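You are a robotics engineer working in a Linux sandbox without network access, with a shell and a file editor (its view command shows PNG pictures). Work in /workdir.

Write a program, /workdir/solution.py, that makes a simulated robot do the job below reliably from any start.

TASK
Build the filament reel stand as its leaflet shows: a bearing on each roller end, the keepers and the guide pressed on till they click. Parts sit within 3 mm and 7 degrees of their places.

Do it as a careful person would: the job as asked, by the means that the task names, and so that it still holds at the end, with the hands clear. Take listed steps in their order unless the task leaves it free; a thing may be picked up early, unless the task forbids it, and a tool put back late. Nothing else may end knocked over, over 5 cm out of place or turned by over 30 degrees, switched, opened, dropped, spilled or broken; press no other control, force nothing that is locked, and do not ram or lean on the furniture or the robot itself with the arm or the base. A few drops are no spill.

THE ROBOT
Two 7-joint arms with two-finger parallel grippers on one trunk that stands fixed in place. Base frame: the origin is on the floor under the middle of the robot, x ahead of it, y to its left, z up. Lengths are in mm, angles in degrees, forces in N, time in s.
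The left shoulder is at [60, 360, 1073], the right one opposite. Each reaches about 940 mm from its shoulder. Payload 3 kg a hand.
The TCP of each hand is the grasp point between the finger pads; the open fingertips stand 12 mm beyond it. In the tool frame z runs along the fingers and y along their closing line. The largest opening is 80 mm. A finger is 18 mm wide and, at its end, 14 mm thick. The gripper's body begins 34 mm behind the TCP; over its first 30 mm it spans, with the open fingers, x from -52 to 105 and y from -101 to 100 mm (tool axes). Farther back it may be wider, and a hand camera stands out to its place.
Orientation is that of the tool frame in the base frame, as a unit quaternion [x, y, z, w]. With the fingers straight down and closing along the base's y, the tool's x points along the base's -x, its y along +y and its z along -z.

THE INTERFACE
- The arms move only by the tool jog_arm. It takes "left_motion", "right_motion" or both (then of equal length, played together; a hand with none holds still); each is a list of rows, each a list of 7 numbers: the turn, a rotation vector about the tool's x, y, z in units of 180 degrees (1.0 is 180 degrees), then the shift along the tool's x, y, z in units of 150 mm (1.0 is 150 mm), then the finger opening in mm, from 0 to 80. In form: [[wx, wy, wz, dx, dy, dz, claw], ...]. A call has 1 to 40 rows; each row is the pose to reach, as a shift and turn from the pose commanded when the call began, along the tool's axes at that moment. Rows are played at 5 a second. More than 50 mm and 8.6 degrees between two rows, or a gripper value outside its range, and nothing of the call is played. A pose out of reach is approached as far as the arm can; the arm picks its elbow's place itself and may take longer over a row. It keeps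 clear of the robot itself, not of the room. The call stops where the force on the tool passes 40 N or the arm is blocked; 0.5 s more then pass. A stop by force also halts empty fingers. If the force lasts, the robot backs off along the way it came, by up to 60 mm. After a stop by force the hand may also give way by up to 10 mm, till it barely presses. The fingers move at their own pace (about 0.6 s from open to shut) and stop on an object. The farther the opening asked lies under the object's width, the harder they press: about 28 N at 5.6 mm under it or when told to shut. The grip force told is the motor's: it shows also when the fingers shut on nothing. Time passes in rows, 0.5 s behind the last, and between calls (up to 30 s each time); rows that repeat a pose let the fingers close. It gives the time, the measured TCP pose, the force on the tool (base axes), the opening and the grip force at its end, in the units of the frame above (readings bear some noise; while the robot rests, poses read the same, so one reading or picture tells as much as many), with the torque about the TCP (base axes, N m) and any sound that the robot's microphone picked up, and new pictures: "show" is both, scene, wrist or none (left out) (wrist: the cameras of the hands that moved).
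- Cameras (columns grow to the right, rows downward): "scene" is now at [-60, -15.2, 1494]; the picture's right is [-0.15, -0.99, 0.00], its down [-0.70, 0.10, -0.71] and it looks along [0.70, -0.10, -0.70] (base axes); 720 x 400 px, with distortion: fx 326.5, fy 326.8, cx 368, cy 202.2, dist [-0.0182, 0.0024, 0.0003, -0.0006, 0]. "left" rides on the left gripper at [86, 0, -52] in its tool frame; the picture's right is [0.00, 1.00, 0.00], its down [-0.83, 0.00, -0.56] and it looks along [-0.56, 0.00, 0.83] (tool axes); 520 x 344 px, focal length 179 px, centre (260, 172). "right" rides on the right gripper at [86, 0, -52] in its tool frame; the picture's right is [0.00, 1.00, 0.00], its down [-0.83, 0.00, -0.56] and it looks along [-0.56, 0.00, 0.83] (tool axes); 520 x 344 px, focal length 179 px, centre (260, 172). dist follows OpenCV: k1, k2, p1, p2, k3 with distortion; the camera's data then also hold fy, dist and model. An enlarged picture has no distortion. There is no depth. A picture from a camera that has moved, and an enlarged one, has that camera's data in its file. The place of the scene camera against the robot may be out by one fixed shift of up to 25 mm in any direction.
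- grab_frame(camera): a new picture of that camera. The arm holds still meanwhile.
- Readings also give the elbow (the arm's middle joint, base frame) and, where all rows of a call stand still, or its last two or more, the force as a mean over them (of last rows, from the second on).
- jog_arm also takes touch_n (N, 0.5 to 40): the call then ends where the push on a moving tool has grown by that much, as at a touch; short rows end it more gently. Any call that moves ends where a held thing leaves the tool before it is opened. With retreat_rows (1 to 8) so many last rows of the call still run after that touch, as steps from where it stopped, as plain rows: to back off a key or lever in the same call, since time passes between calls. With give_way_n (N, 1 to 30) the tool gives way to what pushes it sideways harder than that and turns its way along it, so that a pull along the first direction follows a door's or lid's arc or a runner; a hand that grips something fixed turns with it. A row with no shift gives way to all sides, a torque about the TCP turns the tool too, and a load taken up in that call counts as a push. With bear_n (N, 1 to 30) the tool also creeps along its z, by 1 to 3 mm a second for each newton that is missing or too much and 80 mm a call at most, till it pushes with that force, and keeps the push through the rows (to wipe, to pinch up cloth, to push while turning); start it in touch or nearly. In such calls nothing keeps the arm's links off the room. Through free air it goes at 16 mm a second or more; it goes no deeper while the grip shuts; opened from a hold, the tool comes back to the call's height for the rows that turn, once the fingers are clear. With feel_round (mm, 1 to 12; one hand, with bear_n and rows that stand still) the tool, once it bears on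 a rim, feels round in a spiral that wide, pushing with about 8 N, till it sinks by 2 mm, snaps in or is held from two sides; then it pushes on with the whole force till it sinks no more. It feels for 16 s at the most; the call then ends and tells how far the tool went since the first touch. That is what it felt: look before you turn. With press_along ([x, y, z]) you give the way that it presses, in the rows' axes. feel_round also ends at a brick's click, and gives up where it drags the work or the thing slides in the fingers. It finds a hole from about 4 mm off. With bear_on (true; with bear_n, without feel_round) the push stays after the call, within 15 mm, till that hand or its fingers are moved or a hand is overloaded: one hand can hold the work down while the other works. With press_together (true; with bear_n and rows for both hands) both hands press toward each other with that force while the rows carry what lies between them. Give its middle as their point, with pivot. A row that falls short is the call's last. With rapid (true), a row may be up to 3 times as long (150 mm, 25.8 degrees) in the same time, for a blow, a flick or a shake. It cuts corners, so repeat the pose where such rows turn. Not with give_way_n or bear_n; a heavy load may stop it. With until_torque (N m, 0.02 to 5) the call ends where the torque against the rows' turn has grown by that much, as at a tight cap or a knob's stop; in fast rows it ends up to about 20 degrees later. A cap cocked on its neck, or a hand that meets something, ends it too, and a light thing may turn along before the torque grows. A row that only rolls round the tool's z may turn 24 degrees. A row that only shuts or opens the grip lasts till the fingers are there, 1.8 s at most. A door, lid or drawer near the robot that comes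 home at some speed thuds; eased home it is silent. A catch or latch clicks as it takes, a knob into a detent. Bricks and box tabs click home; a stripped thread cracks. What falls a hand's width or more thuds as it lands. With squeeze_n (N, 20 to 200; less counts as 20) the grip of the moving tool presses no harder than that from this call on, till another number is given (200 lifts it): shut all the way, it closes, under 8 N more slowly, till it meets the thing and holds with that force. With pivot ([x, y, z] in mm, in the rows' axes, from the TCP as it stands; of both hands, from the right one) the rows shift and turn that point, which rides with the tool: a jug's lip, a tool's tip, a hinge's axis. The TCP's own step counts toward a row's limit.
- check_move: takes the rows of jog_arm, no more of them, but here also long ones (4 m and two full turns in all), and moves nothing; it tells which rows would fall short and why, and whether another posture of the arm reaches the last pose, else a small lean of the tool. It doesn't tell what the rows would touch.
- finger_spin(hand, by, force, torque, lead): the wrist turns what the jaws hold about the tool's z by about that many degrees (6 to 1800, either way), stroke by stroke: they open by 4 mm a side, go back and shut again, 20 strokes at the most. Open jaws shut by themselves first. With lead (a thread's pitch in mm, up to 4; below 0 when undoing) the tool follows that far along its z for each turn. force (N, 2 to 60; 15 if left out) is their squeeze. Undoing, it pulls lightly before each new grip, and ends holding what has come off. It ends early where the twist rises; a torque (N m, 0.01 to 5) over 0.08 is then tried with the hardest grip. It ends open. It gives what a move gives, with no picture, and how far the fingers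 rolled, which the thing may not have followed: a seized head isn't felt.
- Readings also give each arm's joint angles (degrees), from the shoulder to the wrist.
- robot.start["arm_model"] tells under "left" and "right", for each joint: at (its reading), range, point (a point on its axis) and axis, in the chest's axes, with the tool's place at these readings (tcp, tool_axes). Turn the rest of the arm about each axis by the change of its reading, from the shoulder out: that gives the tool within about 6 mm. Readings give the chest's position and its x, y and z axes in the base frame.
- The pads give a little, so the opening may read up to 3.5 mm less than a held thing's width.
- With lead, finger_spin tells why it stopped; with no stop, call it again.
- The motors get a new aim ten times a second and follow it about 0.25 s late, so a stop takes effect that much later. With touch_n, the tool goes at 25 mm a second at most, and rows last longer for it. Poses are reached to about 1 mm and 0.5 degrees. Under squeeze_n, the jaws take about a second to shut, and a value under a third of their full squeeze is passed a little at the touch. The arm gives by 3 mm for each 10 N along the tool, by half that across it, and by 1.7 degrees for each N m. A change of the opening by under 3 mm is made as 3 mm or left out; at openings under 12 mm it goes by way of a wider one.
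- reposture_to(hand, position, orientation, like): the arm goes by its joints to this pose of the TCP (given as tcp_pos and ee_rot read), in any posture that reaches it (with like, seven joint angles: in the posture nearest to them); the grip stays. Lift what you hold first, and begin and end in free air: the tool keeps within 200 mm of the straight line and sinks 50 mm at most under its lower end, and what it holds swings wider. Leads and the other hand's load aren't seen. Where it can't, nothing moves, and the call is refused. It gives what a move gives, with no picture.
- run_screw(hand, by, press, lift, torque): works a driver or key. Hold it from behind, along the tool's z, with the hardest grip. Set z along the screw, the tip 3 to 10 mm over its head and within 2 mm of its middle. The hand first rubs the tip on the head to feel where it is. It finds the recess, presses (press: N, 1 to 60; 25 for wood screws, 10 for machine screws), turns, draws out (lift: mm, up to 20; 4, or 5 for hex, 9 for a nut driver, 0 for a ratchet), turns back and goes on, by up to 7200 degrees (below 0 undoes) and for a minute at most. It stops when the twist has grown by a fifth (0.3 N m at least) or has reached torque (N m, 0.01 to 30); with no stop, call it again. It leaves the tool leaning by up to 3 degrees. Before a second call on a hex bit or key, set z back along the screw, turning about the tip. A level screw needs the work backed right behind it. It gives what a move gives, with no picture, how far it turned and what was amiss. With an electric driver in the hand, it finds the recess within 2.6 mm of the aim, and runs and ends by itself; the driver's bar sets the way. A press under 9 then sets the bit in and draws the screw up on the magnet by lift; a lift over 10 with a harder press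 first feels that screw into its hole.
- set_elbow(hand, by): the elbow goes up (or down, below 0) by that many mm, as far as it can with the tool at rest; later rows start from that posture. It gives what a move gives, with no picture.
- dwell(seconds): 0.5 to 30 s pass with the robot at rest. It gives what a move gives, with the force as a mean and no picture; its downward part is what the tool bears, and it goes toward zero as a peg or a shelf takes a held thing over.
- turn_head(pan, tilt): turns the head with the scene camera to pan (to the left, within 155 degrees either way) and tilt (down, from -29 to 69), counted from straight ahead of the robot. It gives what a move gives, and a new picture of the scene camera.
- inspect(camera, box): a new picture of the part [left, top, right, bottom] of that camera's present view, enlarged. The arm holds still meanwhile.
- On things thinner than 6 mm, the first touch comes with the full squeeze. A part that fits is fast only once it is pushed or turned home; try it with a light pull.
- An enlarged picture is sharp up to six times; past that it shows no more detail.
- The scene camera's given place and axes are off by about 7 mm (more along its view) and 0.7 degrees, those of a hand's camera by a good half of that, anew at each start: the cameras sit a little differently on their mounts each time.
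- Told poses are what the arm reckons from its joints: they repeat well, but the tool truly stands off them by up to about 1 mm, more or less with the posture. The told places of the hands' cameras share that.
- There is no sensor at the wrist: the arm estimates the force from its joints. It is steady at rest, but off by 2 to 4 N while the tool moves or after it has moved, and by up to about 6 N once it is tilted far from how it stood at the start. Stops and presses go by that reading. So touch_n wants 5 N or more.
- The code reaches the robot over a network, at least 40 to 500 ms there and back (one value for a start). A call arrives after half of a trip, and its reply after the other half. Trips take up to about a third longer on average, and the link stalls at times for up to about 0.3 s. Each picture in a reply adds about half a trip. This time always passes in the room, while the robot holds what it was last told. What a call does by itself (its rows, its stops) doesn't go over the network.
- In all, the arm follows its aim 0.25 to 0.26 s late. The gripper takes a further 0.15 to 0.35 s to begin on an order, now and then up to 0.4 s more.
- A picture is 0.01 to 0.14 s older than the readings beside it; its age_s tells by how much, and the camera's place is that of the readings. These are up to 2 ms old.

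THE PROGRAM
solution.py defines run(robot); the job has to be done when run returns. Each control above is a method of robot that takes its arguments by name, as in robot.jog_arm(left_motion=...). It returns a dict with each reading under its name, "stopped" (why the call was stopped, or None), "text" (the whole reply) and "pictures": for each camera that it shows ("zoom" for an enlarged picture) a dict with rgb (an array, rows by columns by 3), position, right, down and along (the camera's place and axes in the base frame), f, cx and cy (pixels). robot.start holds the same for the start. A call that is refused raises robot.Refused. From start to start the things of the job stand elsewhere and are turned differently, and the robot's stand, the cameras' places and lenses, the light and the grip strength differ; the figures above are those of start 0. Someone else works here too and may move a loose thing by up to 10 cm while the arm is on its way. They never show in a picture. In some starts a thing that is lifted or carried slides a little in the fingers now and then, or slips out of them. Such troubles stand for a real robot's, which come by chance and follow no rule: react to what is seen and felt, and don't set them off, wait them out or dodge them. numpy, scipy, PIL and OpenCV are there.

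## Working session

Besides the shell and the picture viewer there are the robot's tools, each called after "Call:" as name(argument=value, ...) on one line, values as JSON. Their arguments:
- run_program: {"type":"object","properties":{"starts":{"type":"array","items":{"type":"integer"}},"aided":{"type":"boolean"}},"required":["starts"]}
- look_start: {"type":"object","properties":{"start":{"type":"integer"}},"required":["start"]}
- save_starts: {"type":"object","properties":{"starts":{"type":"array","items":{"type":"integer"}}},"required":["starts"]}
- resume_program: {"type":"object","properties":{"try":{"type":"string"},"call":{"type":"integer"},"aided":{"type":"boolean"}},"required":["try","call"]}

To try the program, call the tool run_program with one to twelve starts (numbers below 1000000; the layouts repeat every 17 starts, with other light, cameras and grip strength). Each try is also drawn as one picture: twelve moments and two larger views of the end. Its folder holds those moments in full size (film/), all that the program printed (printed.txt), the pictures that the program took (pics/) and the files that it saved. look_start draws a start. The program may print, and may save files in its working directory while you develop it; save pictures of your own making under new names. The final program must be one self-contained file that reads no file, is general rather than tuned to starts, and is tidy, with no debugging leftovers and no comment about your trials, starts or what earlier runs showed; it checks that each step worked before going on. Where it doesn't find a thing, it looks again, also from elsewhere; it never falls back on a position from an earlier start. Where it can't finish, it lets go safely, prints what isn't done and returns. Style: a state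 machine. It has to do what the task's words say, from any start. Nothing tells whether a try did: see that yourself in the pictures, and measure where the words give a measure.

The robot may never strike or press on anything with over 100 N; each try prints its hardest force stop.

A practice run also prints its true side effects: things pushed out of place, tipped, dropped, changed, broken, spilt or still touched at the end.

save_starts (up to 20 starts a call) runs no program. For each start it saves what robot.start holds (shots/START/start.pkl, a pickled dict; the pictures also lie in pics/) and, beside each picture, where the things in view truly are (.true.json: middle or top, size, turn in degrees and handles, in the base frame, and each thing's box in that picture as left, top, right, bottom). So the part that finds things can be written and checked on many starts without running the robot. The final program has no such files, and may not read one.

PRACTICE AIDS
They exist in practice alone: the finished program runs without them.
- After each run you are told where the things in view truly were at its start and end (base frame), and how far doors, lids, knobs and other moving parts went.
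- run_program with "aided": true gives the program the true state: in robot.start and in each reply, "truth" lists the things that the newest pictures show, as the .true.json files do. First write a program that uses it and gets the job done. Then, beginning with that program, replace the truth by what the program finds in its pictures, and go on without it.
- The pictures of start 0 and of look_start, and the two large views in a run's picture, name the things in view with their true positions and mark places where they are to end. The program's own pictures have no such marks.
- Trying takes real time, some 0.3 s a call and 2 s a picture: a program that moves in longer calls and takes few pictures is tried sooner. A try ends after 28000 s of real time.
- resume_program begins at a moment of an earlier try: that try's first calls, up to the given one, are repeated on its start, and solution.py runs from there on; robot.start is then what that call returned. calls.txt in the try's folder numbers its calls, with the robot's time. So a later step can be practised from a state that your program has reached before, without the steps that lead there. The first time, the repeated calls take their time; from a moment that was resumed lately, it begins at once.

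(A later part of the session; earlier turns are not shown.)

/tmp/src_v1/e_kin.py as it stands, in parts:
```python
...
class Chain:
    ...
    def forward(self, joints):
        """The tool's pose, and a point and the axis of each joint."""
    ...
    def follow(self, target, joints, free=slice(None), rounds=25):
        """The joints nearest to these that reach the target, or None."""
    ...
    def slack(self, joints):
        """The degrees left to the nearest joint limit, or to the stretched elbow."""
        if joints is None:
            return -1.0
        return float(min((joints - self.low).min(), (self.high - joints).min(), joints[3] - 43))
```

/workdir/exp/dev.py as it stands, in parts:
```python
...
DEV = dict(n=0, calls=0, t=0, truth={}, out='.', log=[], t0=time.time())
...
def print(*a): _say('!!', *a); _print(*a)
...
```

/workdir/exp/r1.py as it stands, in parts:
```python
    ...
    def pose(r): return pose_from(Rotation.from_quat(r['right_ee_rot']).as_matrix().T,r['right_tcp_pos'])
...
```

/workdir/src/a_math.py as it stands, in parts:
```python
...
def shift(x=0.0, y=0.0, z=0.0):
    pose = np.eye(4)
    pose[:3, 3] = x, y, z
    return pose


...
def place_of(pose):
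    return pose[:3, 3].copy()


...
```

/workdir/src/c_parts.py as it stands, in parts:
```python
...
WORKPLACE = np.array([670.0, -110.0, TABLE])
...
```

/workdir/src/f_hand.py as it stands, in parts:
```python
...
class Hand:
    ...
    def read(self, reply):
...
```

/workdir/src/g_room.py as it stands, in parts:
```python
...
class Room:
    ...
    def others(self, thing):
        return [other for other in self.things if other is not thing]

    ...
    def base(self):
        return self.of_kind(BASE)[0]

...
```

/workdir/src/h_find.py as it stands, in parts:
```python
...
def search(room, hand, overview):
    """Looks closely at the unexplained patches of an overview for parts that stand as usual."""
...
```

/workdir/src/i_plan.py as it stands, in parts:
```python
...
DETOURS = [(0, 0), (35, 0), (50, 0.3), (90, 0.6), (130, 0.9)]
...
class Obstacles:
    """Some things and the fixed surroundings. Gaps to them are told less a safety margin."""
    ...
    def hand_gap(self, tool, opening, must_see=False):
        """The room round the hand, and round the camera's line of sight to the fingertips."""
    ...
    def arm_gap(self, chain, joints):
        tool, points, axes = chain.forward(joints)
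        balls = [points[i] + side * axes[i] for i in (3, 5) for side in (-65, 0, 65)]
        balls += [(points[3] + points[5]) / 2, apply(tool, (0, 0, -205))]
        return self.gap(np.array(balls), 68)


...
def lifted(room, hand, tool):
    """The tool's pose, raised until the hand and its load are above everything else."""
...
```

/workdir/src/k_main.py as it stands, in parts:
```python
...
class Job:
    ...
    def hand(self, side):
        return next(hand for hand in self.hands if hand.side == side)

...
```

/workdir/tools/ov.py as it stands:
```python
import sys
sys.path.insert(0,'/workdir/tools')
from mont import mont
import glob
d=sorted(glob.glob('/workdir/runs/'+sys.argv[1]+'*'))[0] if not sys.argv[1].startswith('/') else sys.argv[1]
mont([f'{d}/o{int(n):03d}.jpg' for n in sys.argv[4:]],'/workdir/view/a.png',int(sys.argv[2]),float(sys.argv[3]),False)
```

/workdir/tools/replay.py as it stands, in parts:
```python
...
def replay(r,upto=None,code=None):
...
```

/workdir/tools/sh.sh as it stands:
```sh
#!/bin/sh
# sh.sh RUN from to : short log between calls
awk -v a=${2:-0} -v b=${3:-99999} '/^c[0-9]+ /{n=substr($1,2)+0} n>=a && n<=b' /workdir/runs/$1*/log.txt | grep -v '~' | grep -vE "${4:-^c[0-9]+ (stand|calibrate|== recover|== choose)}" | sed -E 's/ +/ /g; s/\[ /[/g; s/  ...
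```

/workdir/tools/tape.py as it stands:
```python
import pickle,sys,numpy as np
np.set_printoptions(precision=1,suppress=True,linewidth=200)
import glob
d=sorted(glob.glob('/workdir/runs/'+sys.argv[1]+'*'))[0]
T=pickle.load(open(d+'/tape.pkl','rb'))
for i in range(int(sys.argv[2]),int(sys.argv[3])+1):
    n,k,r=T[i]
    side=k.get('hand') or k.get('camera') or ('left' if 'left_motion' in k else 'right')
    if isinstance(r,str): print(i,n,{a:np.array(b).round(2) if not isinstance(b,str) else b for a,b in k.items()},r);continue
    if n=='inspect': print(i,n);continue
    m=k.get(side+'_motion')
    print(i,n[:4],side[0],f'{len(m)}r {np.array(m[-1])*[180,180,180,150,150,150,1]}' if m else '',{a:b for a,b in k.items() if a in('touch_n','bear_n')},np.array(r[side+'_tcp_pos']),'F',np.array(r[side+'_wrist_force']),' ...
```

Call:
run_program(starts=[132,133,134,135,136,137,138,139,140,141])

```text
start 132: the program ran to its end; ended at 829 s after 504 calls; force stops 0; side effects: none; picture: runs/047_start132/film.png
truly, at the start (base frame, mm): reel stand base middle [690.0, -86.0, 751.0], turned 166.0 degrees; side cheek middle [860.0, -68.0, 764.0], turned -90.0 degrees; side cheek middle [739.0, -229.0, 764.0], turned -16.0 degrees; reel roller middle [777.0, 186.0, 770.0], turned -79.0 degrees; black-sealed bearing middle [614.0, 151.0, 761.0], turned -79.0 degrees; black-sealed bearing middle [626.0, 88.0, 761.0], turned -79.0 degrees; reel roller middle [791.0, 117.0, 770.0], turned -79.0 degrees; black-sealed bearing middle [668.0, 161.0, 761.0], turned -79.0 degrees; black-sealed bearing middle [680.0, 99.0, 761.0], turned -79.0 degrees; guide post middle [623.0, -226.0, 767.0], turned 170.0 degrees; bearing keeper middle [666.0, -356.0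, 761.0], turned -26.0 degrees; bearing keeper middle [645.0, -399.0, 761.0], turned -26.0 degrees; filament guide middle [884.0, -361.0, 754.0], turned -144.0 degrees; keeper board middle [655.0, -379.0, 750.0], turned -116.0 degrees; roller parts board middle [723.0, 139.0, 752.0], turned -79.0 degrees; sun gear middle [827.0, 408.0, 780.0], turned -90.0 degrees
truly, at the end (base frame, mm): reel stand base middle [660.0, -65.0, 751.0], turned -165.0 degrees; side cheek middle [664.0, -14.0, 771.0], turned 14.0 degrees; side cheek middle [688.0, -107.0, 772.0], turned -165.0 degrees; reel roller middle [730.0, -48.0, 774.0], turned -165.0 degrees; black-sealed bearing middle [610.0, -26.0, 773.0], turned 15.0 degrees; black-sealed bearing middle [636.0, -124.0, 773.0], turned -165.0 degrees; reel roller middle [623.0, -76.0, 774.0], turned 15.0 degrees; black-sealed bearing middle [717.0, 2.0, 773.0], turned -165.0 degrees; black-sealed bearing middle [742.0, -96.0, 773.0], turned -165.0 degrees; guide post middle [573.0, -87.0, 775.0], turned 14.0 degrees; bearing keeper middle [689.0, -109.0, 789.0], turned -165.0 degrees; bearing keeper middle [664.0, -12.0, 789.0], turned 15.0 degrees; filament guide middle [573.0, -87.0, 808.0], turned 14.0 degrees
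Setback: (test drop keeper [68. -0.  0.])
Setback: (test drop post [62.   0.   0.4])
Setback: (test drop guide [30.8 -0.   0. ])
The stand is built.
real 1113s cpu 43s

start 133: the program ran to its end; ended at 709 s after 494 calls; force stops 0; side effects: roller post is still touched; picture: runs/047_start133/film.png
truly, at the start (base frame, mm): reel stand base middle [680.0, -112.0, 751.0], turned 107.0 degrees; side cheek middle [832.0, -81.0, 764.0], turned -85.0 degrees; side cheek middle [695.0, -263.0, 764.0], turned 0.0 degrees; reel roller middle [790.0, 181.0, 770.0], turned -98.0 degrees; black-sealed bearing middle [624.0, 202.0, 761.0], turned -98.0 degrees; black-sealed bearing middle [615.0, 139.0, 761.0], turned -98.0 degrees; reel roller middle [780.0, 112.0, 770.0], turned -98.0 degrees; black-sealed bearing middle [679.0, 194.0, 761.0], turned -98.0 degrees; black-sealed bearing middle [670.0, 131.0, 761.0], turned -98.0 degrees; guide post middle [902.0, -99.0, 767.0], turned 133.0 degrees; bearing keeper middle [814.0, -362.0, 761.0], turned -32.0 degrees; bearing keeper middle [789.0, -403.0, 761.0], turned -32.0 degrees; filament guide middle [804.0, -246.0, 754.0], turned -119.0 degrees; roller parts board middle [724.0, 155.0, 752.0], turned -98.0 degrees; sun gear middle [827.0, 408.0, 780.0], turned -90.0 degrees; keeper board middle [801.0, -384.0, 750.0], turned -122.0 degrees
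truly, at the end (base frame, mm): reel stand base middle [660.0, -132.0, 751.0], turned 179.0 degrees; side cheek middle [677.0, -84.0, 772.0], turned -1.0 degrees; side cheek middle [676.0, -180.0, 771.0], turned 179.0 degrees; reel roller middle [732.0, -132.0, 774.0], turned -1.0 degrees; black-sealed bearing middle [623.0, -80.0, 773.0], turned -3.0 degrees; black-sealed bearing middle [621.0, -181.0, 773.0], turned 179.0 degrees; reel roller middle [622.0, -130.0, 774.0], turned 179.0 degrees; black-sealed bearing middle [732.0, -82.0, 773.0], turned -2.0 degrees; black-sealed bearing middle [731.0, -183.0, 773.0], turned 179.0 degrees; guide post middle [369.0, -358.0, 1257.0], turned 91.0 degrees; bearing keeper middle [678.0, -82.0, 789.0], turned -1.0 degrees; bearing keeper middle [676.0, -182.0, 789.0], turned 179.0 degrees; filament guide middle [804.0, -246.0, 754.0], turned -119.0 degrees
Setback: (test drop keeper [62.   0.   0.5])
Setback: the right arm has no free way
Setback: the right arm has no free way
Setback: the right arm has no free way
Setback: the right arm has no free way
Setback: the post left the right hand
Setback: the post does not go home
Setback: the post does not go home
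Not done, still to be fitted: 1 x post, 1 x guide
real 1049s cpu 42s

start 134: the program ran to its end; ended at 1036 s after 653 calls; force stops 0; side effects: none; picture: runs/047_start134/film.png
truly, at the start (base frame, mm): reel stand base middle [686.0, -123.0, 751.0], turned 175.0 degrees; side cheek middle [860.0, -26.0, 764.0], turned -103.0 degrees; side cheek middle [709.0, -308.0, 764.0], turned 14.0 degrees; reel roller middle [738.0, 161.0, 770.0], turned -86.0 degrees; black-sealed bearing middle [571.0, 145.0, 761.0], turned -86.0 degrees; black-sealed bearing middle [576.0, 81.0, 761.0], turned -86.0 degrees; reel roller middle [743.0, 91.0, 770.0], turned -86.0 degrees; black-sealed bearing middle [626.0, 149.0, 761.0], turned -86.0 degrees; black-sealed bearing middle [631.0, 85.0, 761.0], turned -86.0 degrees; guide post middle [844.0, -221.0, 767.0], turned -86.0 degrees; bearing keeper middle [733.0, -381.0, 761.0], turned -8.0 degrees; bearing keeper middle [726.0, -429.0, 761.0], turned -8.0 degrees; filament guide middle [908.0, -335.0, 754.0], turned -82.0 degrees; roller parts board middle [679.0, 121.0, 752.0], turned -86.0 degrees; keeper board middle [730.0, -407.0, 750.0], turned -98.0 degrees; sun gear middle [827.0, 408.0, 780.0], turned -90.0 degrees
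truly, at the end (base frame, mm): reel stand base middle [659.0, -62.0, 751.0], turned -180.0 degrees; side cheek middle [676.0, -14.0, 771.0], turned 0.0 degrees; side cheek middle [676.0, -110.0, 771.0], turned -180.0 degrees; reel roller middle [731.0, -61.0, 774.0], turned 0.0 degrees; black-sealed bearing middle [731.0, -12.0, 773.0], turned 0.0 degrees; black-sealed bearing middle [731.0, -113.0, 773.0], turned 180.0 degrees; reel roller middle [621.0, -62.0, 774.0], turned -180.0 degrees; black-sealed bearing middle [621.0, -12.0, 773.0], turned -180.0 degrees; black-sealed bearing middle [621.0, -113.0, 773.0], turned -180.0 degrees; guide post middle [680.0, -62.0, 747.0], turned 180.0 degrees; bearing keeper middle [676.0, -112.0, 789.0], turned -180.0 degrees; bearing keeper middle [676.0, -13.0, 789.0], turned 0.0 degrees; filament guide middle [908.0, -335.0, 754.0], turned -82.0 degrees
Setback: (test drop keeper [62.   0.   0.5])
Setback: (test drop post [62.  -0.   0.5])
Not done, still to be fitted: 1 x post, 1 x guide
real 1460s cpu 86s

start 135: the program ran to its end; ended at 1173 s after 644 calls; force stops 0; side effects: none; picture: runs/047_start135/film.png
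truly, at the start (base frame, mm): reel stand base middle [672.0, -109.0, 751.0], turned 118.0 degrees; side cheek middle [857.0, -114.0, 764.0], turned -96.0 degrees; side cheek middle [653.0, -258.0, 764.0], turned 0.0 degrees; reel roller middle [767.0, 168.0, 770.0], turned -104.0 degrees; black-sealed bearing middle [604.0, 205.0, 761.0], turned -104.0 degrees; black-sealed bearing middle [589.0, 143.0, 761.0], turned -104.0 degrees; reel roller middle [750.0, 100.0, 770.0], turned -104.0 degrees; black-sealed bearing middle [657.0, 192.0, 761.0], turned -104.0 degrees; black-sealed bearing middle [642.0, 130.0, 761.0], turned -104.0 degrees; guide post middle [850.0, -358.0, 767.0], turned 4.0 degrees; bearing keeper middle [664.0, -346.0, 761.0], turned 12.0 degrees; bearing keeper middle [675.0, -393.0, 761.0], turned 12.0 degrees; filament guide middle [906.0, -317.0, 754.0], turned 97.0 degrees; roller parts board middle [698.0, 149.0, 752.0], turned -104.0 degrees; keeper board middle [670.0, -371.0, 750.0], turned -78.0 degrees; sun gear middle [827.0, 408.0, 780.0], turned -90.0 degrees
truly, at the end (base frame, mm): reel stand base middle [639.0, -118.0, 751.0], turned -166.0 degrees; side cheek middle [644.0, -67.0, 771.0], turned 14.0 degrees; side cheek middle [667.0, -161.0, 771.0], turned -166.0 degrees; reel roller middle [709.0, -102.0, 774.0], turned -167.0 degrees; black-sealed bearing middle [590.0, -78.0, 773.0], turned 13.0 degrees; black-sealed bearing middle [614.0, -177.0, 773.0], turned 13.0 degrees; reel roller middle [602.0, -128.0, 774.0], turned -166.0 degrees; black-sealed bearing middle [697.0, -52.0, 773.0], turned 14.0 degrees; black-sealed bearing middle [721.0, -151.0, 773.0], turned -166.0 degrees; guide post middle [552.0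, -139.0, 775.0], turned -166.0 degrees; bearing keeper middle [667.0, -163.0, 789.0], turned -166.0 degrees; bearing keeper middle [644.0, -66.0, 789.0], turned 14.0 degrees; filament guide middle [552.0, -139.0, 808.0], turned 14.0 degrees
Setback: (test drop keeper [67.  -2.8  0. ])
Setback: (test drop post [62.  -5.6  0.4])
Setback: the post left the right hand
Setback: the post left the right hand
Setback: (test drop guide [62.  -0.   0.7])
The stand is built.
real 1538s cpu 68s

start 136: the program ran to its end; ended at 779 s after 498 calls; force stops 0; side effects: none; picture: runs/047_start136/film.png
truly, at the start (base frame, mm): reel stand base middle [635.0, -92.0, 751.0], turned 112.0 degrees; side cheek middle [799.0, -99.0, 764.0], turned -104.0 degrees; side cheek middle [652.0, -251.0, 764.0], turned -7.0 degrees; reel roller middle [790.0, 222.0, 770.0], turned -63.0 degrees; black-sealed bearing middle [642.0, 144.0, 761.0], turned -63.0 degrees; black-sealed bearing middle [671.0, 87.0, 761.0], turned -63.0 degrees; reel roller middle [822.0, 159.0, 770.0], turned -63.0 degrees; black-sealed bearing middle [692.0, 169.0, 761.0], turned -63.0 degrees; black-sealed bearing middle [720.0, 112.0, 761.0], turned -63.0 degrees; guide post middle [851.0, -266.0, 767.0], turned -145.0 degrees; bearing keeper middle [651.0, -324.0, 761.0], turned -10.0 degrees; bearing keeper middle [643.0, -371.0, 761.0], turned -10.0 degrees; filament guide middle [771.0, -399.0, 754.0], turned 51.0 degrees; keeper board middle [647.0, -349.0, 750.0], turned -100.0 degrees; roller parts board middle [751.0, 163.0, 752.0], turned -63.0 degrees; sun gear middle [827.0, 408.0, 780.0], turned -90.0 degrees
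truly, at the end (base frame, mm): reel stand base middle [673.0, -78.0, 751.0], turned 1.0 degrees; side cheek middle [658.0, -126.0, 772.0], turned -179.0 degrees; side cheek middle [656.0, -30.0, 771.0], turned 1.0 degrees; reel roller middle [712.0, -78.0, 774.0], turned -179.0 degrees; black-sealed bearing middle [601.0, -29.0, 773.0], turned 1.0 degrees; black-sealed bearing middle [713.0, -128.0, 773.0], turned -179.0 degrees; reel roller middle [602.0, -81.0, 774.0], turned -179.0 degrees; black-sealed bearing middle [603.0, -130.0, 773.0], turned -179.0 degrees; black-sealed bearing middle [711.0, -27.0, 773.0], turned 2.0 degrees; guide post middle [763.0, -75.0, 775.0], turned -179.0 degrees; bearing keeper middle [656.0, -28.0, 789.0], turned 2.0 degrees; bearing keeper middle [658.0, -128.0, 789.0], turned -179.0 degrees; filament guide middle [763.0, -75.0, 808.0], turned -179.0 degrees
Setback: (test drop keeper [62.  -7.6  0.2])
Setback: (test drop guide [62.   0.   0.2])
The stand is built.
real 1102s cpu 46s

start 137: the program ran to its end; ended at 798 s after 541 calls; force stops 0; side effects: none; picture: runs/047_start137/film.png
truly, at the start (base frame, mm): reel stand base middle [703.0, -63.0, 751.0], turned 94.0 degrees; side cheek middle [833.0, -103.0, 764.0], turned -89.0 degrees; side cheek middle [634.0, -271.0, 764.0], turned -10.0 degrees; reel roller middle [745.0, 179.0, 770.0], turned -92.0 degrees; black-sealed bearing middle [578.0, 182.0, 761.0], turned -92.0 degrees; black-sealed bearing middle [575.0, 118.0, 761.0], turned -92.0 degrees; reel roller middle [742.0, 109.0, 770.0], turned -92.0 degrees; black-sealed bearing middle [633.0, 180.0, 761.0], turned -92.0 degrees; black-sealed bearing middle [630.0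, 116.0, 761.0], turned -92.0 degrees; guide post middle [774.0, -379.0, 767.0], turned 164.0 degrees; bearing keeper middle [656.0, -343.0, 761.0], turned 0.0 degrees; bearing keeper middle [655.0, -391.0, 761.0], turned 0.0 degrees; filament guide middle [778.0, -298.0, 754.0], turned -61.0 degrees; keeper board middle [656.0, -368.0, 750.0], turned -90.0 degrees; roller parts board middle [681.0, 146.0, 752.0], turned -92.0 degrees
truly, at the end (base frame, mm): reel stand base middle [698.0, -94.0, 751.0], turned 1.0 degrees; side cheek middle [682.0, -143.0, 771.0], turned -179.0 degrees; side cheek middle [680.0, -47.0, 771.0], turned 1.0 degrees; reel roller middle [626.0, -96.0, 774.0], turned -179.0 degrees; black-sealed bearing middle [736.0, -145.0, 773.0], turned -179.0 degrees; black-sealed bearing middle [735.0, -44.0, 773.0], turned 1.0 degrees; reel roller middle [736.0, -95.0, 774.0], turned -179.0 degrees; black-sealed bearing middle [626.0, -146.0, 773.0], turned -179.0 degrees; black-sealed bearing middle [625.0, -45.0, 773.0], turned 1.0 degrees; guide post middle [787.0, -93.0, 775.0], turned -89.0 degrees; bearing keeper middle [680.0, -45.0, 789.0], turned 1.0 degrees; bearing keeper middle [682.0, -145.0, 789.0], turned -179.0 degrees; filament guide middle [787.0, -93.0, 808.0], turned 1.0 degrees
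Setback: (test drop keeper [62.  -1.5  0.9])
Setback: (test drop post [62.   7.8  0.3])
Setback: (test drop guide [62.   0.   0.3])
The stand is built.
real 1148s cpu 52s

start 138: the program ran to its end; ended at 994 s after 580 calls; force stops 0; side effects: none; picture: runs/047_start138/film.png
truly, at the start (base frame, mm): reel stand base middle [702.0, -88.0, 751.0], turned 58.0 degrees; side cheek middle [873.0, -123.0, 764.0], turned -107.0 degrees; side cheek middle [671.0, -256.0, 764.0], turned 4.0 degrees; reel roller middle [826.0, 189.0, 770.0], turned -81.0 degrees; black-sealed bearing middle [661.0, 160.0, 761.0], turned -81.0 degrees; black-sealed bearing middle [671.0, 97.0, 761.0], turned -81.0 degrees; reel roller middle [837.0, 119.0, 770.0], turned -81.0 degrees; black-sealed bearing middle [716.0, 169.0, 761.0], turned -81.0 degrees; black-sealed bearing middle [725.0, 105.0, 761.0], turned -81.0 degrees; guide post middle [567.0, -45.0, 767.0], turned 179.0 degrees; bearing keeper middle [645.0, -338.0, 761.0], turned -12.0 degrees; bearing keeper middle [635.0, -385.0, 761.0], turned -12.0 degrees; filament guide middle [767.0, -338.0, 754.0], turned 28.0 degrees; keeper board middle [640.0, -363.0, 750.0], turned -102.0 degrees; roller parts board middle [770.0, 145.0, 752.0], turned -81.0 degrees; sun gear middle [827.0, 408.0, 780.0], turned -90.0 degrees
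truly, at the end (base frame, mm): reel stand base middle [714.0, -240.0, 751.0], turned 0.0 degrees; side cheek middle [698.0, -288.0, 771.0], turned -180.0 degrees; side cheek middle [698.0, -192.0, 771.0], turned 0.0 degrees; reel roller middle [753.0, -239.0, 774.0], turned -180.0 degrees; black-sealed bearing middle [753.0, -190.0, 773.0], turned -180.0 degrees; black-sealed bearing middle [643.0, -289.0, 773.0], turned -180.0 degrees; reel roller middle [643.0, -240.0, 774.0], turned -180.0 degrees; black-sealed bearing middle [643.0, -189.0, 773.0], turned -180.0 degrees; black-sealed bearing middle [753.0, -289.0, 773.0], turned -180.0 degrees; guide post middle [689.0, -223.0, 747.0], turned -172.0 degrees; bearing keeper middle [698.0, -289.0, 789.0], turned -179.0 degrees; bearing keeper middle [698.0, -190.0, 789.0], turned 0.0 degrees; filament guide middle [767.0, -338.0, 754.0], turned 28.0 degrees
Setback: (test drop keeper [50.  10.8  0. ])
Setback: (test drop post [66.3  3.6  0.4])
Not done, still to be fitted: 1 x post, 1 x guide
real 1447s cpu 95s

start 139: the program ran to its end; ended at 801 s after 528 calls; force stops 0; side effects: none; picture: runs/047_start139/film.png
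truly, at the start (base frame, mm): reel stand base middle [654.0, -179.0, 751.0], turned -54.0 degrees; side cheek middle [878.0, -159.0, 764.0], turned -112.0 degrees; side cheek middle [622.0, -348.0, 764.0], turned 16.0 degrees; reel roller middle [755.0, 90.0, 770.0], turned -93.0 degrees; black-sealed bearing middle [588.0, 94.0, 761.0], turned -93.0 degrees; black-sealed bearing middle [585.0, 30.0, 761.0], turned -93.0 degrees; reel roller middle [752.0, 20.0, 770.0], turned -93.0 degrees; black-sealed bearing middle [643.0, 92.0, 761.0], turned -93.0 degrees; black-sealed bearing middle [640.0, 28.0, 761.0], turned -93.0 degrees; guide post middle [866.0, -288.0, 767.0], turned 113.0 degrees; bearing keeper middle [679.0, -425.0, 761.0], turned 7.0 degrees; bearing keeper middle [685.0, -473.0, 761.0], turned 7.0 degrees; filament guide middle [814.0, -523.0, 754.0], turned -115.0 degrees; roller parts board middle [691.0, 57.0, 752.0], turned -93.0 degrees; sun gear middle [827.0, 308.0, 780.0], turned -90.0 degrees; keeper board middle [682.0, -450.0, 750.0], turned -83.0 degrees
truly, at the end (base frame, mm): reel stand base middle [639.0, -148.0, 751.0], turned -179.0 degrees; side cheek middle [657.0, -196.0, 771.0], turned -179.0 degrees; side cheek middle [655.0, -100.0, 771.0], turned 1.0 degrees; reel roller middle [601.0, -149.0, 774.0], turned 1.0 degrees; black-sealed bearing middle [602.0, -199.0, 773.0], turned -179.0 degrees; black-sealed bearing middle [712.0, -198.0, 773.0], turned -179.0 degrees; reel roller middle [711.0, -148.0, 774.0], turned -179.0 degrees; black-sealed bearing middle [710.0, -96.0, 774.0], turned -179.0 degrees; black-sealed bearing middle [600.0, -98.0, 774.0], turned -179.0 degrees; guide post middle [550.0, -149.0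, 775.0], turned 91.0 degrees; bearing keeper middle [655.0, -98.0, 789.0], turned 1.0 degrees; bearing keeper middle [657.0, -198.0, 789.0], turned -179.0 degrees; filament guide middle [550.0, -149.0, 808.0], turned 1.0 degrees
Setback: (test drop keeper [35.5 -5.6  0. ])
Setback: (test drop guide [ 62.  -10.    0.4])
The stand is built.
real 1155s cpu 44s

start 140: the program ran to its end; ended at 896 s after 555 calls; force stops 0; side effects: none; picture: runs/047_start140/film.png
truly, at the start (base frame, mm): reel stand base middle [670.0, -64.0, 751.0], turned -116.0 degrees; side cheek middle [877.0, -93.0, 764.0], turned -109.0 degrees; side cheek middle [753.0, -285.0, 764.0], turned -2.0 degrees; reel roller middle [813.0, 196.0, 770.0], turned -88.0 degrees; black-sealed bearing middle [646.0, 188.0, 761.0], turned -88.0 degrees; black-sealed bearing middle [648.0, 124.0, 761.0], turned -88.0 degrees; reel roller middle [815.0, 126.0, 770.0], turned -88.0 degrees; black-sealed bearing middle [701.0, 190.0, 761.0], turned -88.0 degrees; black-sealed bearing middle [703.0, 126.0, 761.0], turned -88.0 degrees; guide post middle [779.0, -249.0, 767.0], turned 125.0 degrees; bearing keeper middle [689.0, -367.0, 761.0], turned 18.0 degrees; bearing keeper middle [703.0, -413.0, 761.0], turned 18.0 degrees; filament guide middle [898.0, -272.0, 754.0], turned 20.0 degrees; keeper board middle [696.0, -392.0, 750.0], turned -72.0 degrees; roller parts board middle [752.0, 159.0, 752.0], turned -88.0 degrees; sun gear middle [827.0, 408.0, 780.0], turned -90.0 degrees
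truly, at the end (base frame, mm): reel stand base middle [663.0, -77.0, 751.0], turned -179.0 degrees; side cheek middle [682.0, -125.0, 771.0], turned -179.0 degrees; side cheek middle [679.0, -29.0, 771.0], turned 1.0 degrees; reel roller middle [735.0, -75.0, 774.0], turned -179.0 degrees; black-sealed bearing middle [734.0, -25.0, 774.0], turned 1.0 degrees; black-sealed bearing middle [624.0, -28.0, 774.0], turned 1.0 degrees; reel roller middle [625.0, -79.0, 774.0], turned -178.0 degrees; black-sealed bearing middle [627.0, -129.0, 773.0], turned -179.0 degrees; black-sealed bearing middle [737.0, -126.0, 773.0], turned -179.0 degrees; guide post middle [574.0, -79.0, 775.0], turned 91.0 degrees; bearing keeper middle [682.0, -127.0, 789.0], turned -179.0 degrees; bearing keeper middle [679.0, -27.0, 789.0], turned 1.0 degrees; filament guide middle [574.0, -79.0, 808.0], turned -179.0 degrees
Setback: (test drop keeper [62.  -0.   0.9])
Setback: (test drop post [62.  -5.9  0.5])
Setback: (test drop guide [63.2 -0.   0. ])
The stand is built.
real 1276s cpu 71s

start 141: the program ran to its end; ended at 964 s after 621 calls; force stops 0; side effects: none; picture: runs/047_start141/film.png
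truly, at the start (base frame, mm): reel stand base middle [655.0, -210.0, 751.0], turned 104.0 degrees; side cheek middle [870.0, -236.0, 764.0], turned -110.0 degrees; side cheek middle [714.0, -382.0, 764.0], turned -10.0 degrees; reel roller middle [774.0, 105.0, 770.0], turned -61.0 degrees; black-sealed bearing middle [630.0, 21.0, 761.0], turned -61.0 degrees; black-sealed bearing middle [661.0, -35.0, 761.0], turned -61.0 degrees; reel roller middle [808.0, 44.0, 770.0], turned -61.0 degrees; black-sealed bearing middle [678.0, 48.0, 761.0], turned -61.0 degrees; black-sealed bearing middle [709.0, -8.0, 761.0], turned -61.0 degrees; guide post middle [826.0, -124.0, 767.0], turned 134.0 degrees; bearing keeper middle [692.0, -451.0, 761.0], turned 8.0 degrees; bearing keeper middle [699.0, -498.0, 761.0], turned 8.0 degrees; filament guide middle [771.0, -143.0, 754.0], turned -78.0 degrees; roller parts board middle [737.0, 44.0, 752.0], turned -61.0 degrees; keeper board middle [696.0, -476.0, 750.0], turned -82.0 degrees; sun gear middle [827.0, 308.0, 780.0], turned -90.0 degrees
truly, at the end (base frame, mm): reel stand base middle [655.0, -203.0, 751.0], turned 1.0 degrees; side cheek middle [639.0, -252.0, 771.0], turned -179.0 degrees; side cheek middle [637.0, -155.0, 771.0], turned 1.0 degrees; reel roller middle [693.0, -203.0, 774.0], turned -179.0 degrees; black-sealed bearing middle [692.0, -152.0, 773.0], turned 1.0 degrees; black-sealed bearing middle [584.0, -255.0, 773.0], turned -179.0 degrees; reel roller middle [583.0, -206.0, 774.0], turned 1.0 degrees; black-sealed bearing middle [694.0, -253.0, 773.0], turned -179.0 degrees; black-sealed bearing middle [582.0, -154.0, 773.0], turned 1.0 degrees; guide post middle [826.0, -124.0, 767.0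], turned 134.0 degrees; bearing keeper middle [639.0, -253.0, 789.0], turned -179.0 degrees; bearing keeper middle [656.0, -251.0, 802.0], turned 16.0 degrees; filament guide middle [771.0, -143.0, 754.0], turned -78.0 degrees
Setback: (test drop keeper [68.7  8.6  0.7])
Setback: no keeper is found that can be fitted
Setback: no keeper is found that can be fitted
Setback: no keeper is found that can be fitted
Not done, still to be fitted: 1 x keeper, 1 x post, 1 x guide
real 1285s cpu 64s
```

```bash
cd /workdir; n=$(grep -n 'take post' runs/047_start133/log.txt | head -1 | cut -d: -f1); tail -n +$n runs/047_start133/log.txt | grep -v '~' | grep -vE 'stand #|== choose' | sed -E 's/ +/ /g; s/\[ /[/g; s/ m[0-9.]+ / /; s/( -?0\.){3,} ?\]/]/' | cut -c1-150; echo; python - <<'E'
import glob,re
for f in sorted(glob.glob('/workdir/runs/0[2-4]*/log.txt')):
    L=open(f).read().splitlines()
    for i,l in enumerate(L):
        m=re.match(r'!! Setback: the (\w+) left the (\w+)',l)
        if m:
            t0=[x for x in L[:i] if re.search('== (fit|set_down|take|drag)',x)][-1]; t1=[x for x in L[i:] if '== ' in x][:1]
            tk=[x for x in L[:i] if 'locate '+m[1] in x][-1:]
            sp=[x for x in L[i:] if re.match(r'c\d+ spot '+m[1]+' 1.[2-9]',x)][:1]
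            print(f[14:26],m[1],m[2][0],t0.split()[2],int(t1[0].split()[-1][1:])-int(t0.split()[-1][1:]) if t1 else '',re.sub(' +',' ',re.search(r'at(\[.*?\])',tk[0])[1]) if tk else '',re.sub(' +',' ',re.search(r'(\[.*?\])',sp[0])[1]) if sp else '')
E
```

```text
c397 == take post right at[895. -106. 779.] lean40 cost10.6 seat[106. 0. 8.] t579
c400 locate post #200 s0.76 at[902.8 -97.7 740. ] d[-0.09 1.86 0.06 -0.03 0.02 0.97]
c404 closed 13.5
c404 == fit t590
!! Setback: the right arm has no free way
c404 == recover t590
c405 == take post right at[895. -105. 858.] lean40 cost5.9 seat[106. 0. 8.] t592
c405 == fit t592
!! Setback: the right arm has no free way
c405 == recover t592
c406 == take post right at[895. -105. 860.] lean40 cost5.9 seat[106. 0. 8.] t593
c406 == fit t593
!! Setback: the right arm has no free way
c406 == recover t593
c407 == take post right at[895. -105. 860.] lean40 cost5.9 seat[106. 0. 8.] t594
c407 == fit t594
!! Setback: the right arm has no free way
c407 == recover t594
c408 == take post right at[895. -105. 860.] lean40 cost5.6 to[670. -245. 740.] t594
c408 == set_down t594
c412 STOP stopped in row 3 (right hand): the held thing left the tool; the commanded pose is now the measured one
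!! Setback: the post left the right hand
c412 == recover t605
c417 == survey t612
c426 spot post 1.75 0.84 [663.67 -261.14 746.05] [-1. -0.01 0.01]
c426 == take post right at[660. -273. 757.] lean30 cost6.7 seat[106. 0. 8.] t624
c428 locate post #213 s0.81 at[671.6 -233.9 747. ] d[0.27 1.36 -0.01 -0.02 0.01 -0.37]
c432 closed 13.5
c432 == fit t634
c438 load post #214 s0.79 at[570.4 -130.4 820.9] d[-0.6 0.01 -0.64 -0.03 1.79 0.01]
c440 load post #216 s0.57 at[560. -129.9 765.1] d[-11.81 -0.3 -0.47 0.03 -4.67 0.06]
c442 touch 17.85 815.59
c445 touch 15.55 813.29
c448 touch 17.95 815.69
c451 touch 16.45 814.19
c454 touch 15.85 813.59
c457 touch 15.45 813.19
c460 touch 18.25 815.99
!! Setback: the post does not go home
c461 == recover t670
c462 == take post right at[568. -132. 870.] lean63 cost4.2 seat[106. 0. 8.] t672
c462 == fit t672
c464 load post #218 s0.60 at[562.1 -130. 811.3] d[-5.68 0.05 8.78 0.02 -14.1 0.02]
c466 load post #220 s0.61 at[568.6 -129.4 774.4] d[-0.03 0.03 0.76 0.01 -3.14 -0.01]
c468 touch 17.84 823.16
c471 touch 17.74 823.06
c474 touch 18.24 823.56
c477 touch 17.94 823.26
c480 touch 18.14 823.46
c483 touch 17.64 822.96
c486 touch 18.14 823.46
!! Setback: the post does not go home
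c487 == recover t698
c488 == finish t699
!! Not done, still to be fitted: 1 x post, 1 x guide

022_start32/ cheek r fit 1 [861.1 -26.3 739.9] 
025_start35/ cheek r fit 1 [ 634.3 -271.4 739.9] 
025_start35/ bearing l fit 2 [576.3 115.6 761.5] 
025_start44/ bearing l fit 2 [655.4 179.9 761.5] 
025_start44/ bearing l fit 1 [599.7 176.1 761.5] 
025_start48/ cheek r fit 1 [ 694.4 -264.1 739.9] 
025_start48/ bearing r fit 4 [617.7 133.9 761.5] 
027_start38/ cheek r fit 1 [ 753.4 -285.9 739.9] 
032_start11/ bearing r set_down 4 [ 670.4 -220.8 743.4] [ 671.14 -220.52 744.6 ]
032_start11/ bearing r set_down 1 [ 670.6 -221.1 743.4] [ 666.78 -220.23 743.45]
033_start103 cheek r fit 1 [ 634.7 -271.4 739.9] [ 634.07 -272.47 763.49]
033_start105 guide r fit 4 [ 813.5 -522.6 739.9] [ 811.32 -415.73 750.21]
033_start107 bearing r fit 5 [708.9 -7.9 761.5] 
038_start109 bearing r fit 3 [582.6 132.2 761.5] [608.95 112.04 753.5 ]
038_start109 keeper r fit 1 [ 676.7 -329.6 760.4] [ 676.74 -327.15 760.78]
038_start113 bearing l fit 4 [651.9 196. 761.8] [595.61 157.73 743.74]
038_start113 keeper r fit 4 [ 739.2 -316.5 760.5] [ 727.46 -304.41 749.94]
038_start114 bearing r fit 2 [662.7 105.4 761.5] [662.1 106.52 762.16]
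038_start116 cheek r fit 1 [832.5 -79.3 739.9] [904.2 -76.86 754.46]
038_start116 bearing l fit 2 [671.2 131.3 761.5] [670.44 131.18 761.87]
042_start120 bearing l fit 3 [575.3 116.8 761.5] [604.61 37.68 742.96]
042_start125 post r fit 5 [ 696. -456.3 739.9] [591.75 -96.28 774.6 ]
047_start133 post r set_down 11 [902.8 -97.7 740. ] [ 663.67 -261.14 746.05]
047_start135 post r set_down 2 [ 672.3 -266.4 746.9] [ 674.69 -265.86 746.85]
047_start135 post r set_down 9 [ 687.4 -265.3 746.9] [650.43 16.12 746.97]
```

```bash
cd /workdir; python tools/tape.py 047_start133 408 412; python tools/tape.py 047_start133 437 444; python tools/ov.py 047_start133 3 0.8 213 214 216 217 218 220; cat exp/r5.py
```

```text
408 jog_ r 1r [0. 0. 0. 0. 0. 0. 0.] {} [ 895.8 -105.3  859.6] F [-0.3  1.3 -0.6] w 13.5 29.6 j [  1  68  25  59   2  21 -41] 
409 jog_ r 2r [  0.    0.    0.  -22.4   0.  -26.9   0. ] {} [ 895.5 -105.2  894.1] F [-1.5  0.5 -0.9] w 13.5 30.4 j [  1  64  25  62   2  23 -39] 
410 repo r  {} [ 670.1 -255.6  894. ] F [-3.1  2.  -0.6] w 13.5 29.4 j [   2   28   -1  110   52   55 -125] 
411 jog_ r 2r [ 0.   0.   0.  22.5  0.  26.8  0. ] {} [ 670.6 -255.3  859.9] F [-2.3  1.3  0.3] w 13.5 29.8 j [   2   32    0  110   54   53 -128] 
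412 jog_ r 3r [ 0.   0.   0.  22.5  0.  26.8  0. ] {} [ 670.6 -255.5  823.8] F [-2.5  1.8 -2.3] w 0.0 21.0 j [   1   36    1  108   56   51 -130] stopped in row 3 (right hand): the held thing left the tool;
437 jog_ r 2r [  0.    0.    0.  -30.3  -0.   17.5   0. ] {} [ 559.1 -128.6  859.5] F [-0.8 -0.8 -0.5] w 13.5 30.0 j [  31   18   -1  137 -136   39  -19] 
438 inspect
439 jog_ r 3r [  0.   -1.8  -0.1 -39.   -0.1  22.9   0. ] {} [ 559.9 -128.7  813.8] F [-0.4  2.  -0.7] w 14.0 0.5 j [  30   25    0  134 -139   41  -16] 
440 inspect
441 jog_ r 2r [ 0.   4.8 -0.   3.7  1.1  3.8  0. ] {} [ 566.1 -128.7  818.5] F [-1.1  0.3  5.4] w 7.0 30.1 j [  31   26    0  135 -140   47  -14] 
442 jog_ r 11r [  0.    0.    0.  -18.3  -0.    9.3   0. ] {'touch_n': 7} [ 564.5 -128.8  815. ] F [-3.2  0.9 -3.8] w 7.0 29.9 j [  31   26    0  135 -141   47  -13] stopped in row 5 (right hand): the force on the tool changed
443 jog_ r 2r [ 0.   0.   0.   4.5  0.  -2.3  0. ] {} [ 565.2 -129.7  820.3] F [ 0.5  1.5 -5.2] w 7.0 30.2 j [  31   25    0  135 -140   47  -14] 
444 jog_ r 2r [ 0.1 -0.1 -0.1 -5.2  0.1  1.2  0. ] {} [ 564.  -129.6  816.5] F [-0.2  1.4 -0.3] w 7.0 29.8 j [  31   26    0  135 -140   47  -14] 
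import sys; sys.path.insert(0,'/workdir/tools')
from replay import *
G=replay(sys.argv[1],int(sys.argv[2])); G.pop('print'); exec(open('/workdir/src/i_plan.py').read(),G); globals().update(G)
job=DEV['job'];room=job.room;hands=job.hands
src=open('/workdir/exp/p1.py').read(); exec(src[src.index('def step'):src.index("if 'p1.py'")])
for i in range(int(sys.argv[3])):
    t=time.time();print(step(room,hands),round(time.time()-t))
```

View /workdir/view/a.png

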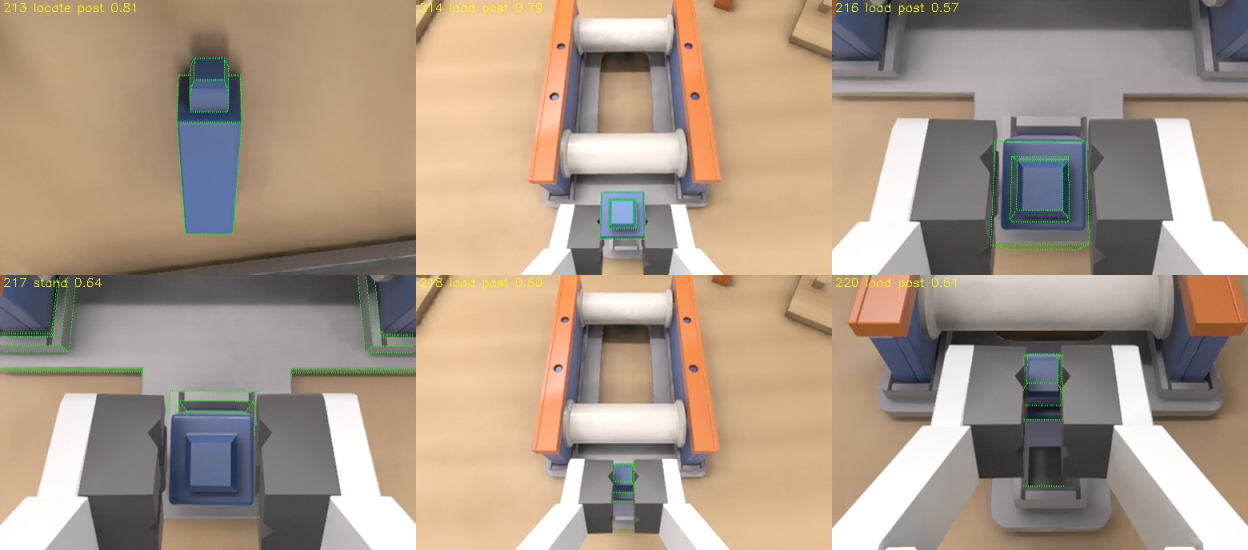

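```bash
cd /workdir; cat tools/replay.py; cat src/e_kin.py; cat > /tmp/d1.py <<'E'
import sys; sys.path.insert(0,'/workdir/tools')
from replay import *
G=replay('047_start133',404); G.pop('print'); globals().update(G)
job=DEV['job'];room=job.room;plan=job.plan;hand=plan.hand;chain=hand.chain
target=room.base.pose@plan.seat@plan.place.grip; joints=plan.place.joints
print(hand.joints,joints,place_of(target),target[:3,2])
ends=[lifted(room,hand,p) for p in (hand.aim,target)]
ob=Obstacles(room,room.others(plan.thing))
for rise,inward in DETOURS:
    vias=[shift(*inward*(WORKPLACE-(60,0,0)-place_of(e))[:2],rise)@e for e in ends]
    first,last=chain.follow(vias[0],hand.joints),chain.follow(vias[1],joints)
    print(rise,first,last,chain.slack(last))
    if first is not None and last is not None:
        print([(int(ob.hand_gap(chain.forward(j)[0],0)),int(ob.arm_gap(chain,j)),*place_of(chain.forward(j)[0]).astype(int).tolist()) for j in np.linspace(first,last,7)])
E
python /tmp/d1.py; tools/sh.sh 047_start141 0 9999 | awk '/test drop/{p=1} p' | cut -c1-120 | head -60
```

```text
import pickle,glob,cv2,os,sys
def folder(r): return sorted(glob.glob('/workdir/runs/'+r+'*'))[0]
class Stop(BaseException): pass
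class Fake:
    class Refused(Exception): pass
    def __init__(s,tape,upto): s.start=tape[0];s.tape=tape;s.i=0;s.upto=upto or len(tape)-1
    def __getattr__(s,name):
        def call(**kw):
            s.i+=1
            if s.i>s.upto: raise Stop
            n,k,r=s.tape[s.i]
            if n!=name: print('diverged at',s.i,n,name);raise Stop
            if isinstance(r,str): raise s.Refused(r)
            return dict(r,pictures={k:dict(p,rgb=cv2.imdecode(p['rgb'],1)) for k,p in r['pictures'].items()})
        return call
def replay(r,upto=None,code=None):
    d=folder(r);G={'__name__':'__main__'}
    exec(compile(open(code or d+'/solution.py').read(),code or d+'/solution.py','exec'),G)
    os.makedirs('/tmp/rp',exist_ok=True);G['DEV'].update(keep={},out='/tmp/rp');G['_print']=lambda *a:0
    F=G['Fit'];init=F.__init__
    def wrapped(s,sights,guess,spread,frame=None,covers=(),*a,**k): s.dev=sights[-1][1],covers;s.sights=list(sights);init(s,sights,guess,spread,frame,covers,*a,**k)
    F.__init__=wrapped
    taped=G['Taped'](Fake(pickle.load(open(d+'/tape.pkl','rb')),upto))
    try: G.get('go_on',G['Job'].run)(G['restore'](taped) if G.get('STATE') else G['Job'](taped))
    except Stop: pass
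    return G


# ---------------------------------------------------------------- the arm's kinematics

class Chain:
    """The joints of one arm, as robot.start tells them."""

    EASY = np.array([0.0, 30.0, 0.0, 100.0, 0.0, 55.0, -45.0])

    def __init__(self, model, chest):
        self.at = np.array(model["at"], float)
        self.low, self.high = np.array(model["range"], float).T
        self.points = apply(chest, model["point"])
        self.axes = unit(model["axis"]) @ chest[:3, :3].T
        tool = shift(*model["tcp"])
        tool[:3, :3] = Rotation.from_matrix(np.array(model["tool_axes"]).T).as_matrix()
        self.tool = chest @ tool
        self.shoulder = self.points[0]

    def forward(self, joints):
        """The tool's pose, and a point and the axis of each joint."""
        rotation, offset = np.eye(3), np.zeros(3)
        points, axes = np.empty((7, 3)), np.empty((7, 3))
        for i, angle in enumerate(np.radians(joints - self.at)):
            points[i], axes[i] = rotation @ self.points[i] + offset, rotation @ self.axes[i]
            rotation = rotation @ cv2.Rodrigues(self.axes[i] * angle)[0]
            offset = points[i] - rotation @ self.points[i]
        pose = shift(*offset)
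        pose[:3, :3] = rotation
        return pose @ self.tool, points, axes

    def follow(self, target, joints, free=slice(None), rounds=25):
        """The joints nearest to these that reach the target, or None."""
        joints = np.array(joints, float)
        for _ in range(rounds):
            pose, points, axes = self.forward(joints)
            spin = cv2.Rodrigues(target[:3, :3] @ pose[:3, :3].T)[0].ravel()
            error = np.r_[(target[:3, 3] - pose[:3, 3]) / 300, spin]
            if length(error) < 5e-4:
                return joints
            rates = np.c_[np.cross(axes, pose[:3, 3] - points) / 300, axes][free]
            step = rates @ np.linalg.solve(rates.T @ rates + 4e-4 * np.eye(6), error)
            joints[free] += np.degrees(step) / max(1.0, np.abs(step).max() / 0.5)
        return None

    def solve(self, target, swivel=0.0):
        """An elbow-up posture that reaches the target with the third joint at swivel, or None."""
        flange = apply(target, (0, 0, -207)) - self.shoulder
        along = flange @ target[:3, 2]
        if np.hypot(np.sqrt(flange @ flange - along ** 2) - 88, along) > 722:
            return None
        joints = self.EASY.copy()
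        joints[0], joints[2] = heading(flange) * self.axes[0, 2] - swivel / 2, swivel
        pose, _, axes = self.forward(joints)
        joints[6] += wrap(heading(target[:3, 1]) - heading(pose[:3, 1])) * np.sign(axes[6, 2])
        joints = self.follow(target, joints, [0, 1, 3, 4, 5, 6])
        if joints is not None:
            joints[6] = self.EASY[6] + wrap(joints[6] - self.EASY[6])
        return joints

    def slack(self, joints):
        """The degrees left to the nearest joint limit, or to the stretched elbow."""
        if joints is None:
            return -1.0
        return float(min((joints - self.low).min(), (self.high - joints).min(), joints[3] - 43))
[  3.5  80.6  25.3  48.3   1.8  20.5 -43.8] [  49.54   33.01  -25.    122.56 -134.21   10.58 -194.01] [ 558.85 -129.29  787.29] [ 0.64 -0.01 -0.77]
0 [  1.34  68.37  24.93  59.46   2.06  21.16 -40.7 ] [  60.3    24.64  -38.64  127.13 -121.04    4.61 -209.67] -0.6694536929131232
[(30, 102, 895, -104, 859), (14, 139, 839, -43, 840), (21, 142, 785, -15, 833), (30, 146, 733, -15, 835), (27, 170, 680, -38, 843), (30, 197, 623, -77, 853), (30, 201, 558, -129, 859)]
35 [  0.82  64.25  24.9   61.79   2.1   22.76 -39.4 ] [  69.56   21.4   -49.65  130.14 -109.32    1.86 -222.68] -13.678026087251197
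[(30, 99, 895, -104, 894), (30, 141, 839, -45, 869), (30, 168, 787, -22, 862), (30, 173, 738, -24, 870), (30, 198, 687, -46, 884), (30, 212, 629, -83, 895), (30, 193, 558, -129, 893)]
50 [ -6.07  47.48  29.08  93.36   4.62   8.7  -39.52] [  76.75   25.38  -58.9   129.02  -97.75   -3.43 -232.16] -23.160039325743128
[(30, 70, 809, -106, 909), (30, 115, 764, -76, 868), (30, 155, 723, -64, 851), (30, 167, 686, -65, 854), (30, 189, 650, -76, 869), (30, 218, 614, -96, 889), (30, 215, 574, -123, 908)]
90 [-14.07  32.81  37.01 115.08   7.62   2.02 -38.55] [  83.57   20.94  -64.9   134.79  -61.79   -1.63 -269.94] -60.94493467692132
[(30, 53, 724, -107, 949), (30, 95, 691, -96, 899), (30, 133, 665, -96, 876), (30, 164, 644, -101, 876), (30, 186, 627, -106, 893), (30, 197, 609, -111, 920), (30, 197, 589, -117, 949)]
130 [-31.45  20.15  55.81 132.49   9.71  -1.18 -35.81] [  89.51   55.67  -87.82  112.11 -104.53  -38.48 -206.54] -5.48144472861167
[(30, 39, 638, -109, 989), (30, 61, 655, -111, 925), (29, 104, 653, -111, 859), (12, 116, 640, -118, 814), (5, 133, 629, -128, 812), (30, 219, 622, -130, 867), (30, 271, 604, -111, 988)]
!! Setback: (test drop keeper [68.7 8.6 0.7])
c347 == survey t555
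c355 spot keeper 0.0 0.34 [653 -247 829] [-0.05 0.28 0.96]
c359 spot keeper 0 0
c372 spot keeper 0 0
c377 spot keeper 0 0
c385 spot keeper 0.66 0.22 [651 -232 827] [0.06 0.38 -0.92]
c390 spot keeper 0 0
c398 spot keeper 0.66 0.26 [649 -247 830] [-0.11 -0.49 -0.86]
c402 spot keeper 0 0
c413 spot keeper 0 0
c418 spot keeper 0 0
!! Setback: no keeper is found that can be fitted
c420 == survey t669
c429 spot keeper 0.85 0.31 [653 -250 835 ] [0.05 -0.34 -0.94]
c433 spot keeper 0 0
c444 spot keeper 0 0
c449 spot keeper 0 0
c457 spot keeper 0.72 0.32 [645 -250 834] [-0.05 -0.35 -0.93]
c461 spot keeper 0 0
c469 spot keeper 0.76 0.24 [660 -246 834] [-0.1 -0.41 -0.91]
c473 spot keeper 0 0
c485 spot keeper 0 0
c490 spot keeper 0 0
!! Setback: no keeper is found that can be fitted
c492 == survey t774
c500 spot keeper 0.0 0.49 [649 -247 830] [-0.01 0.27 0.96]
c505 spot keeper 0.0 0.38 [659 -243 828] [-0.02 -0.16 0.99]
c515 spot keeper 0 0
c520 spot keeper 0 0
c527 spot keeper 0.61 0.24 [651 -251 835] [0.13 -0.45 -0.88]
c536 spot keeper 1.05 0.34 [651 -244 827] [0.09 -0.3 -0.95]
c540 spot keeper 0 0
c550 spot keeper 0 0
c555 spot keeper 0 0
!! Setback: no keeper is found that can be fitted
c557 == survey t870
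c567 spot keeper 0.0 0.43 [651 -247 828] [-0.07 0.29 0.96]
c571 spot keeper 0 0
c583 spot keeper 0 0
c588 spot keeper 0 0
c595 spot keeper 1.17 0.39 [714 -227 788] [-0.06 0.95 0.31]
c602 spot keeper 0.82 0.3 [665 -243 826] [0.05 -0.38 0.92]
c607 spot keeper 0 0
c616 spot keeper 0 0
c620 spot keeper 0 0
c620 == finish t960
!! Not done, still to be fitted: 1 x keeper, 1 x post, 1 x guide
```

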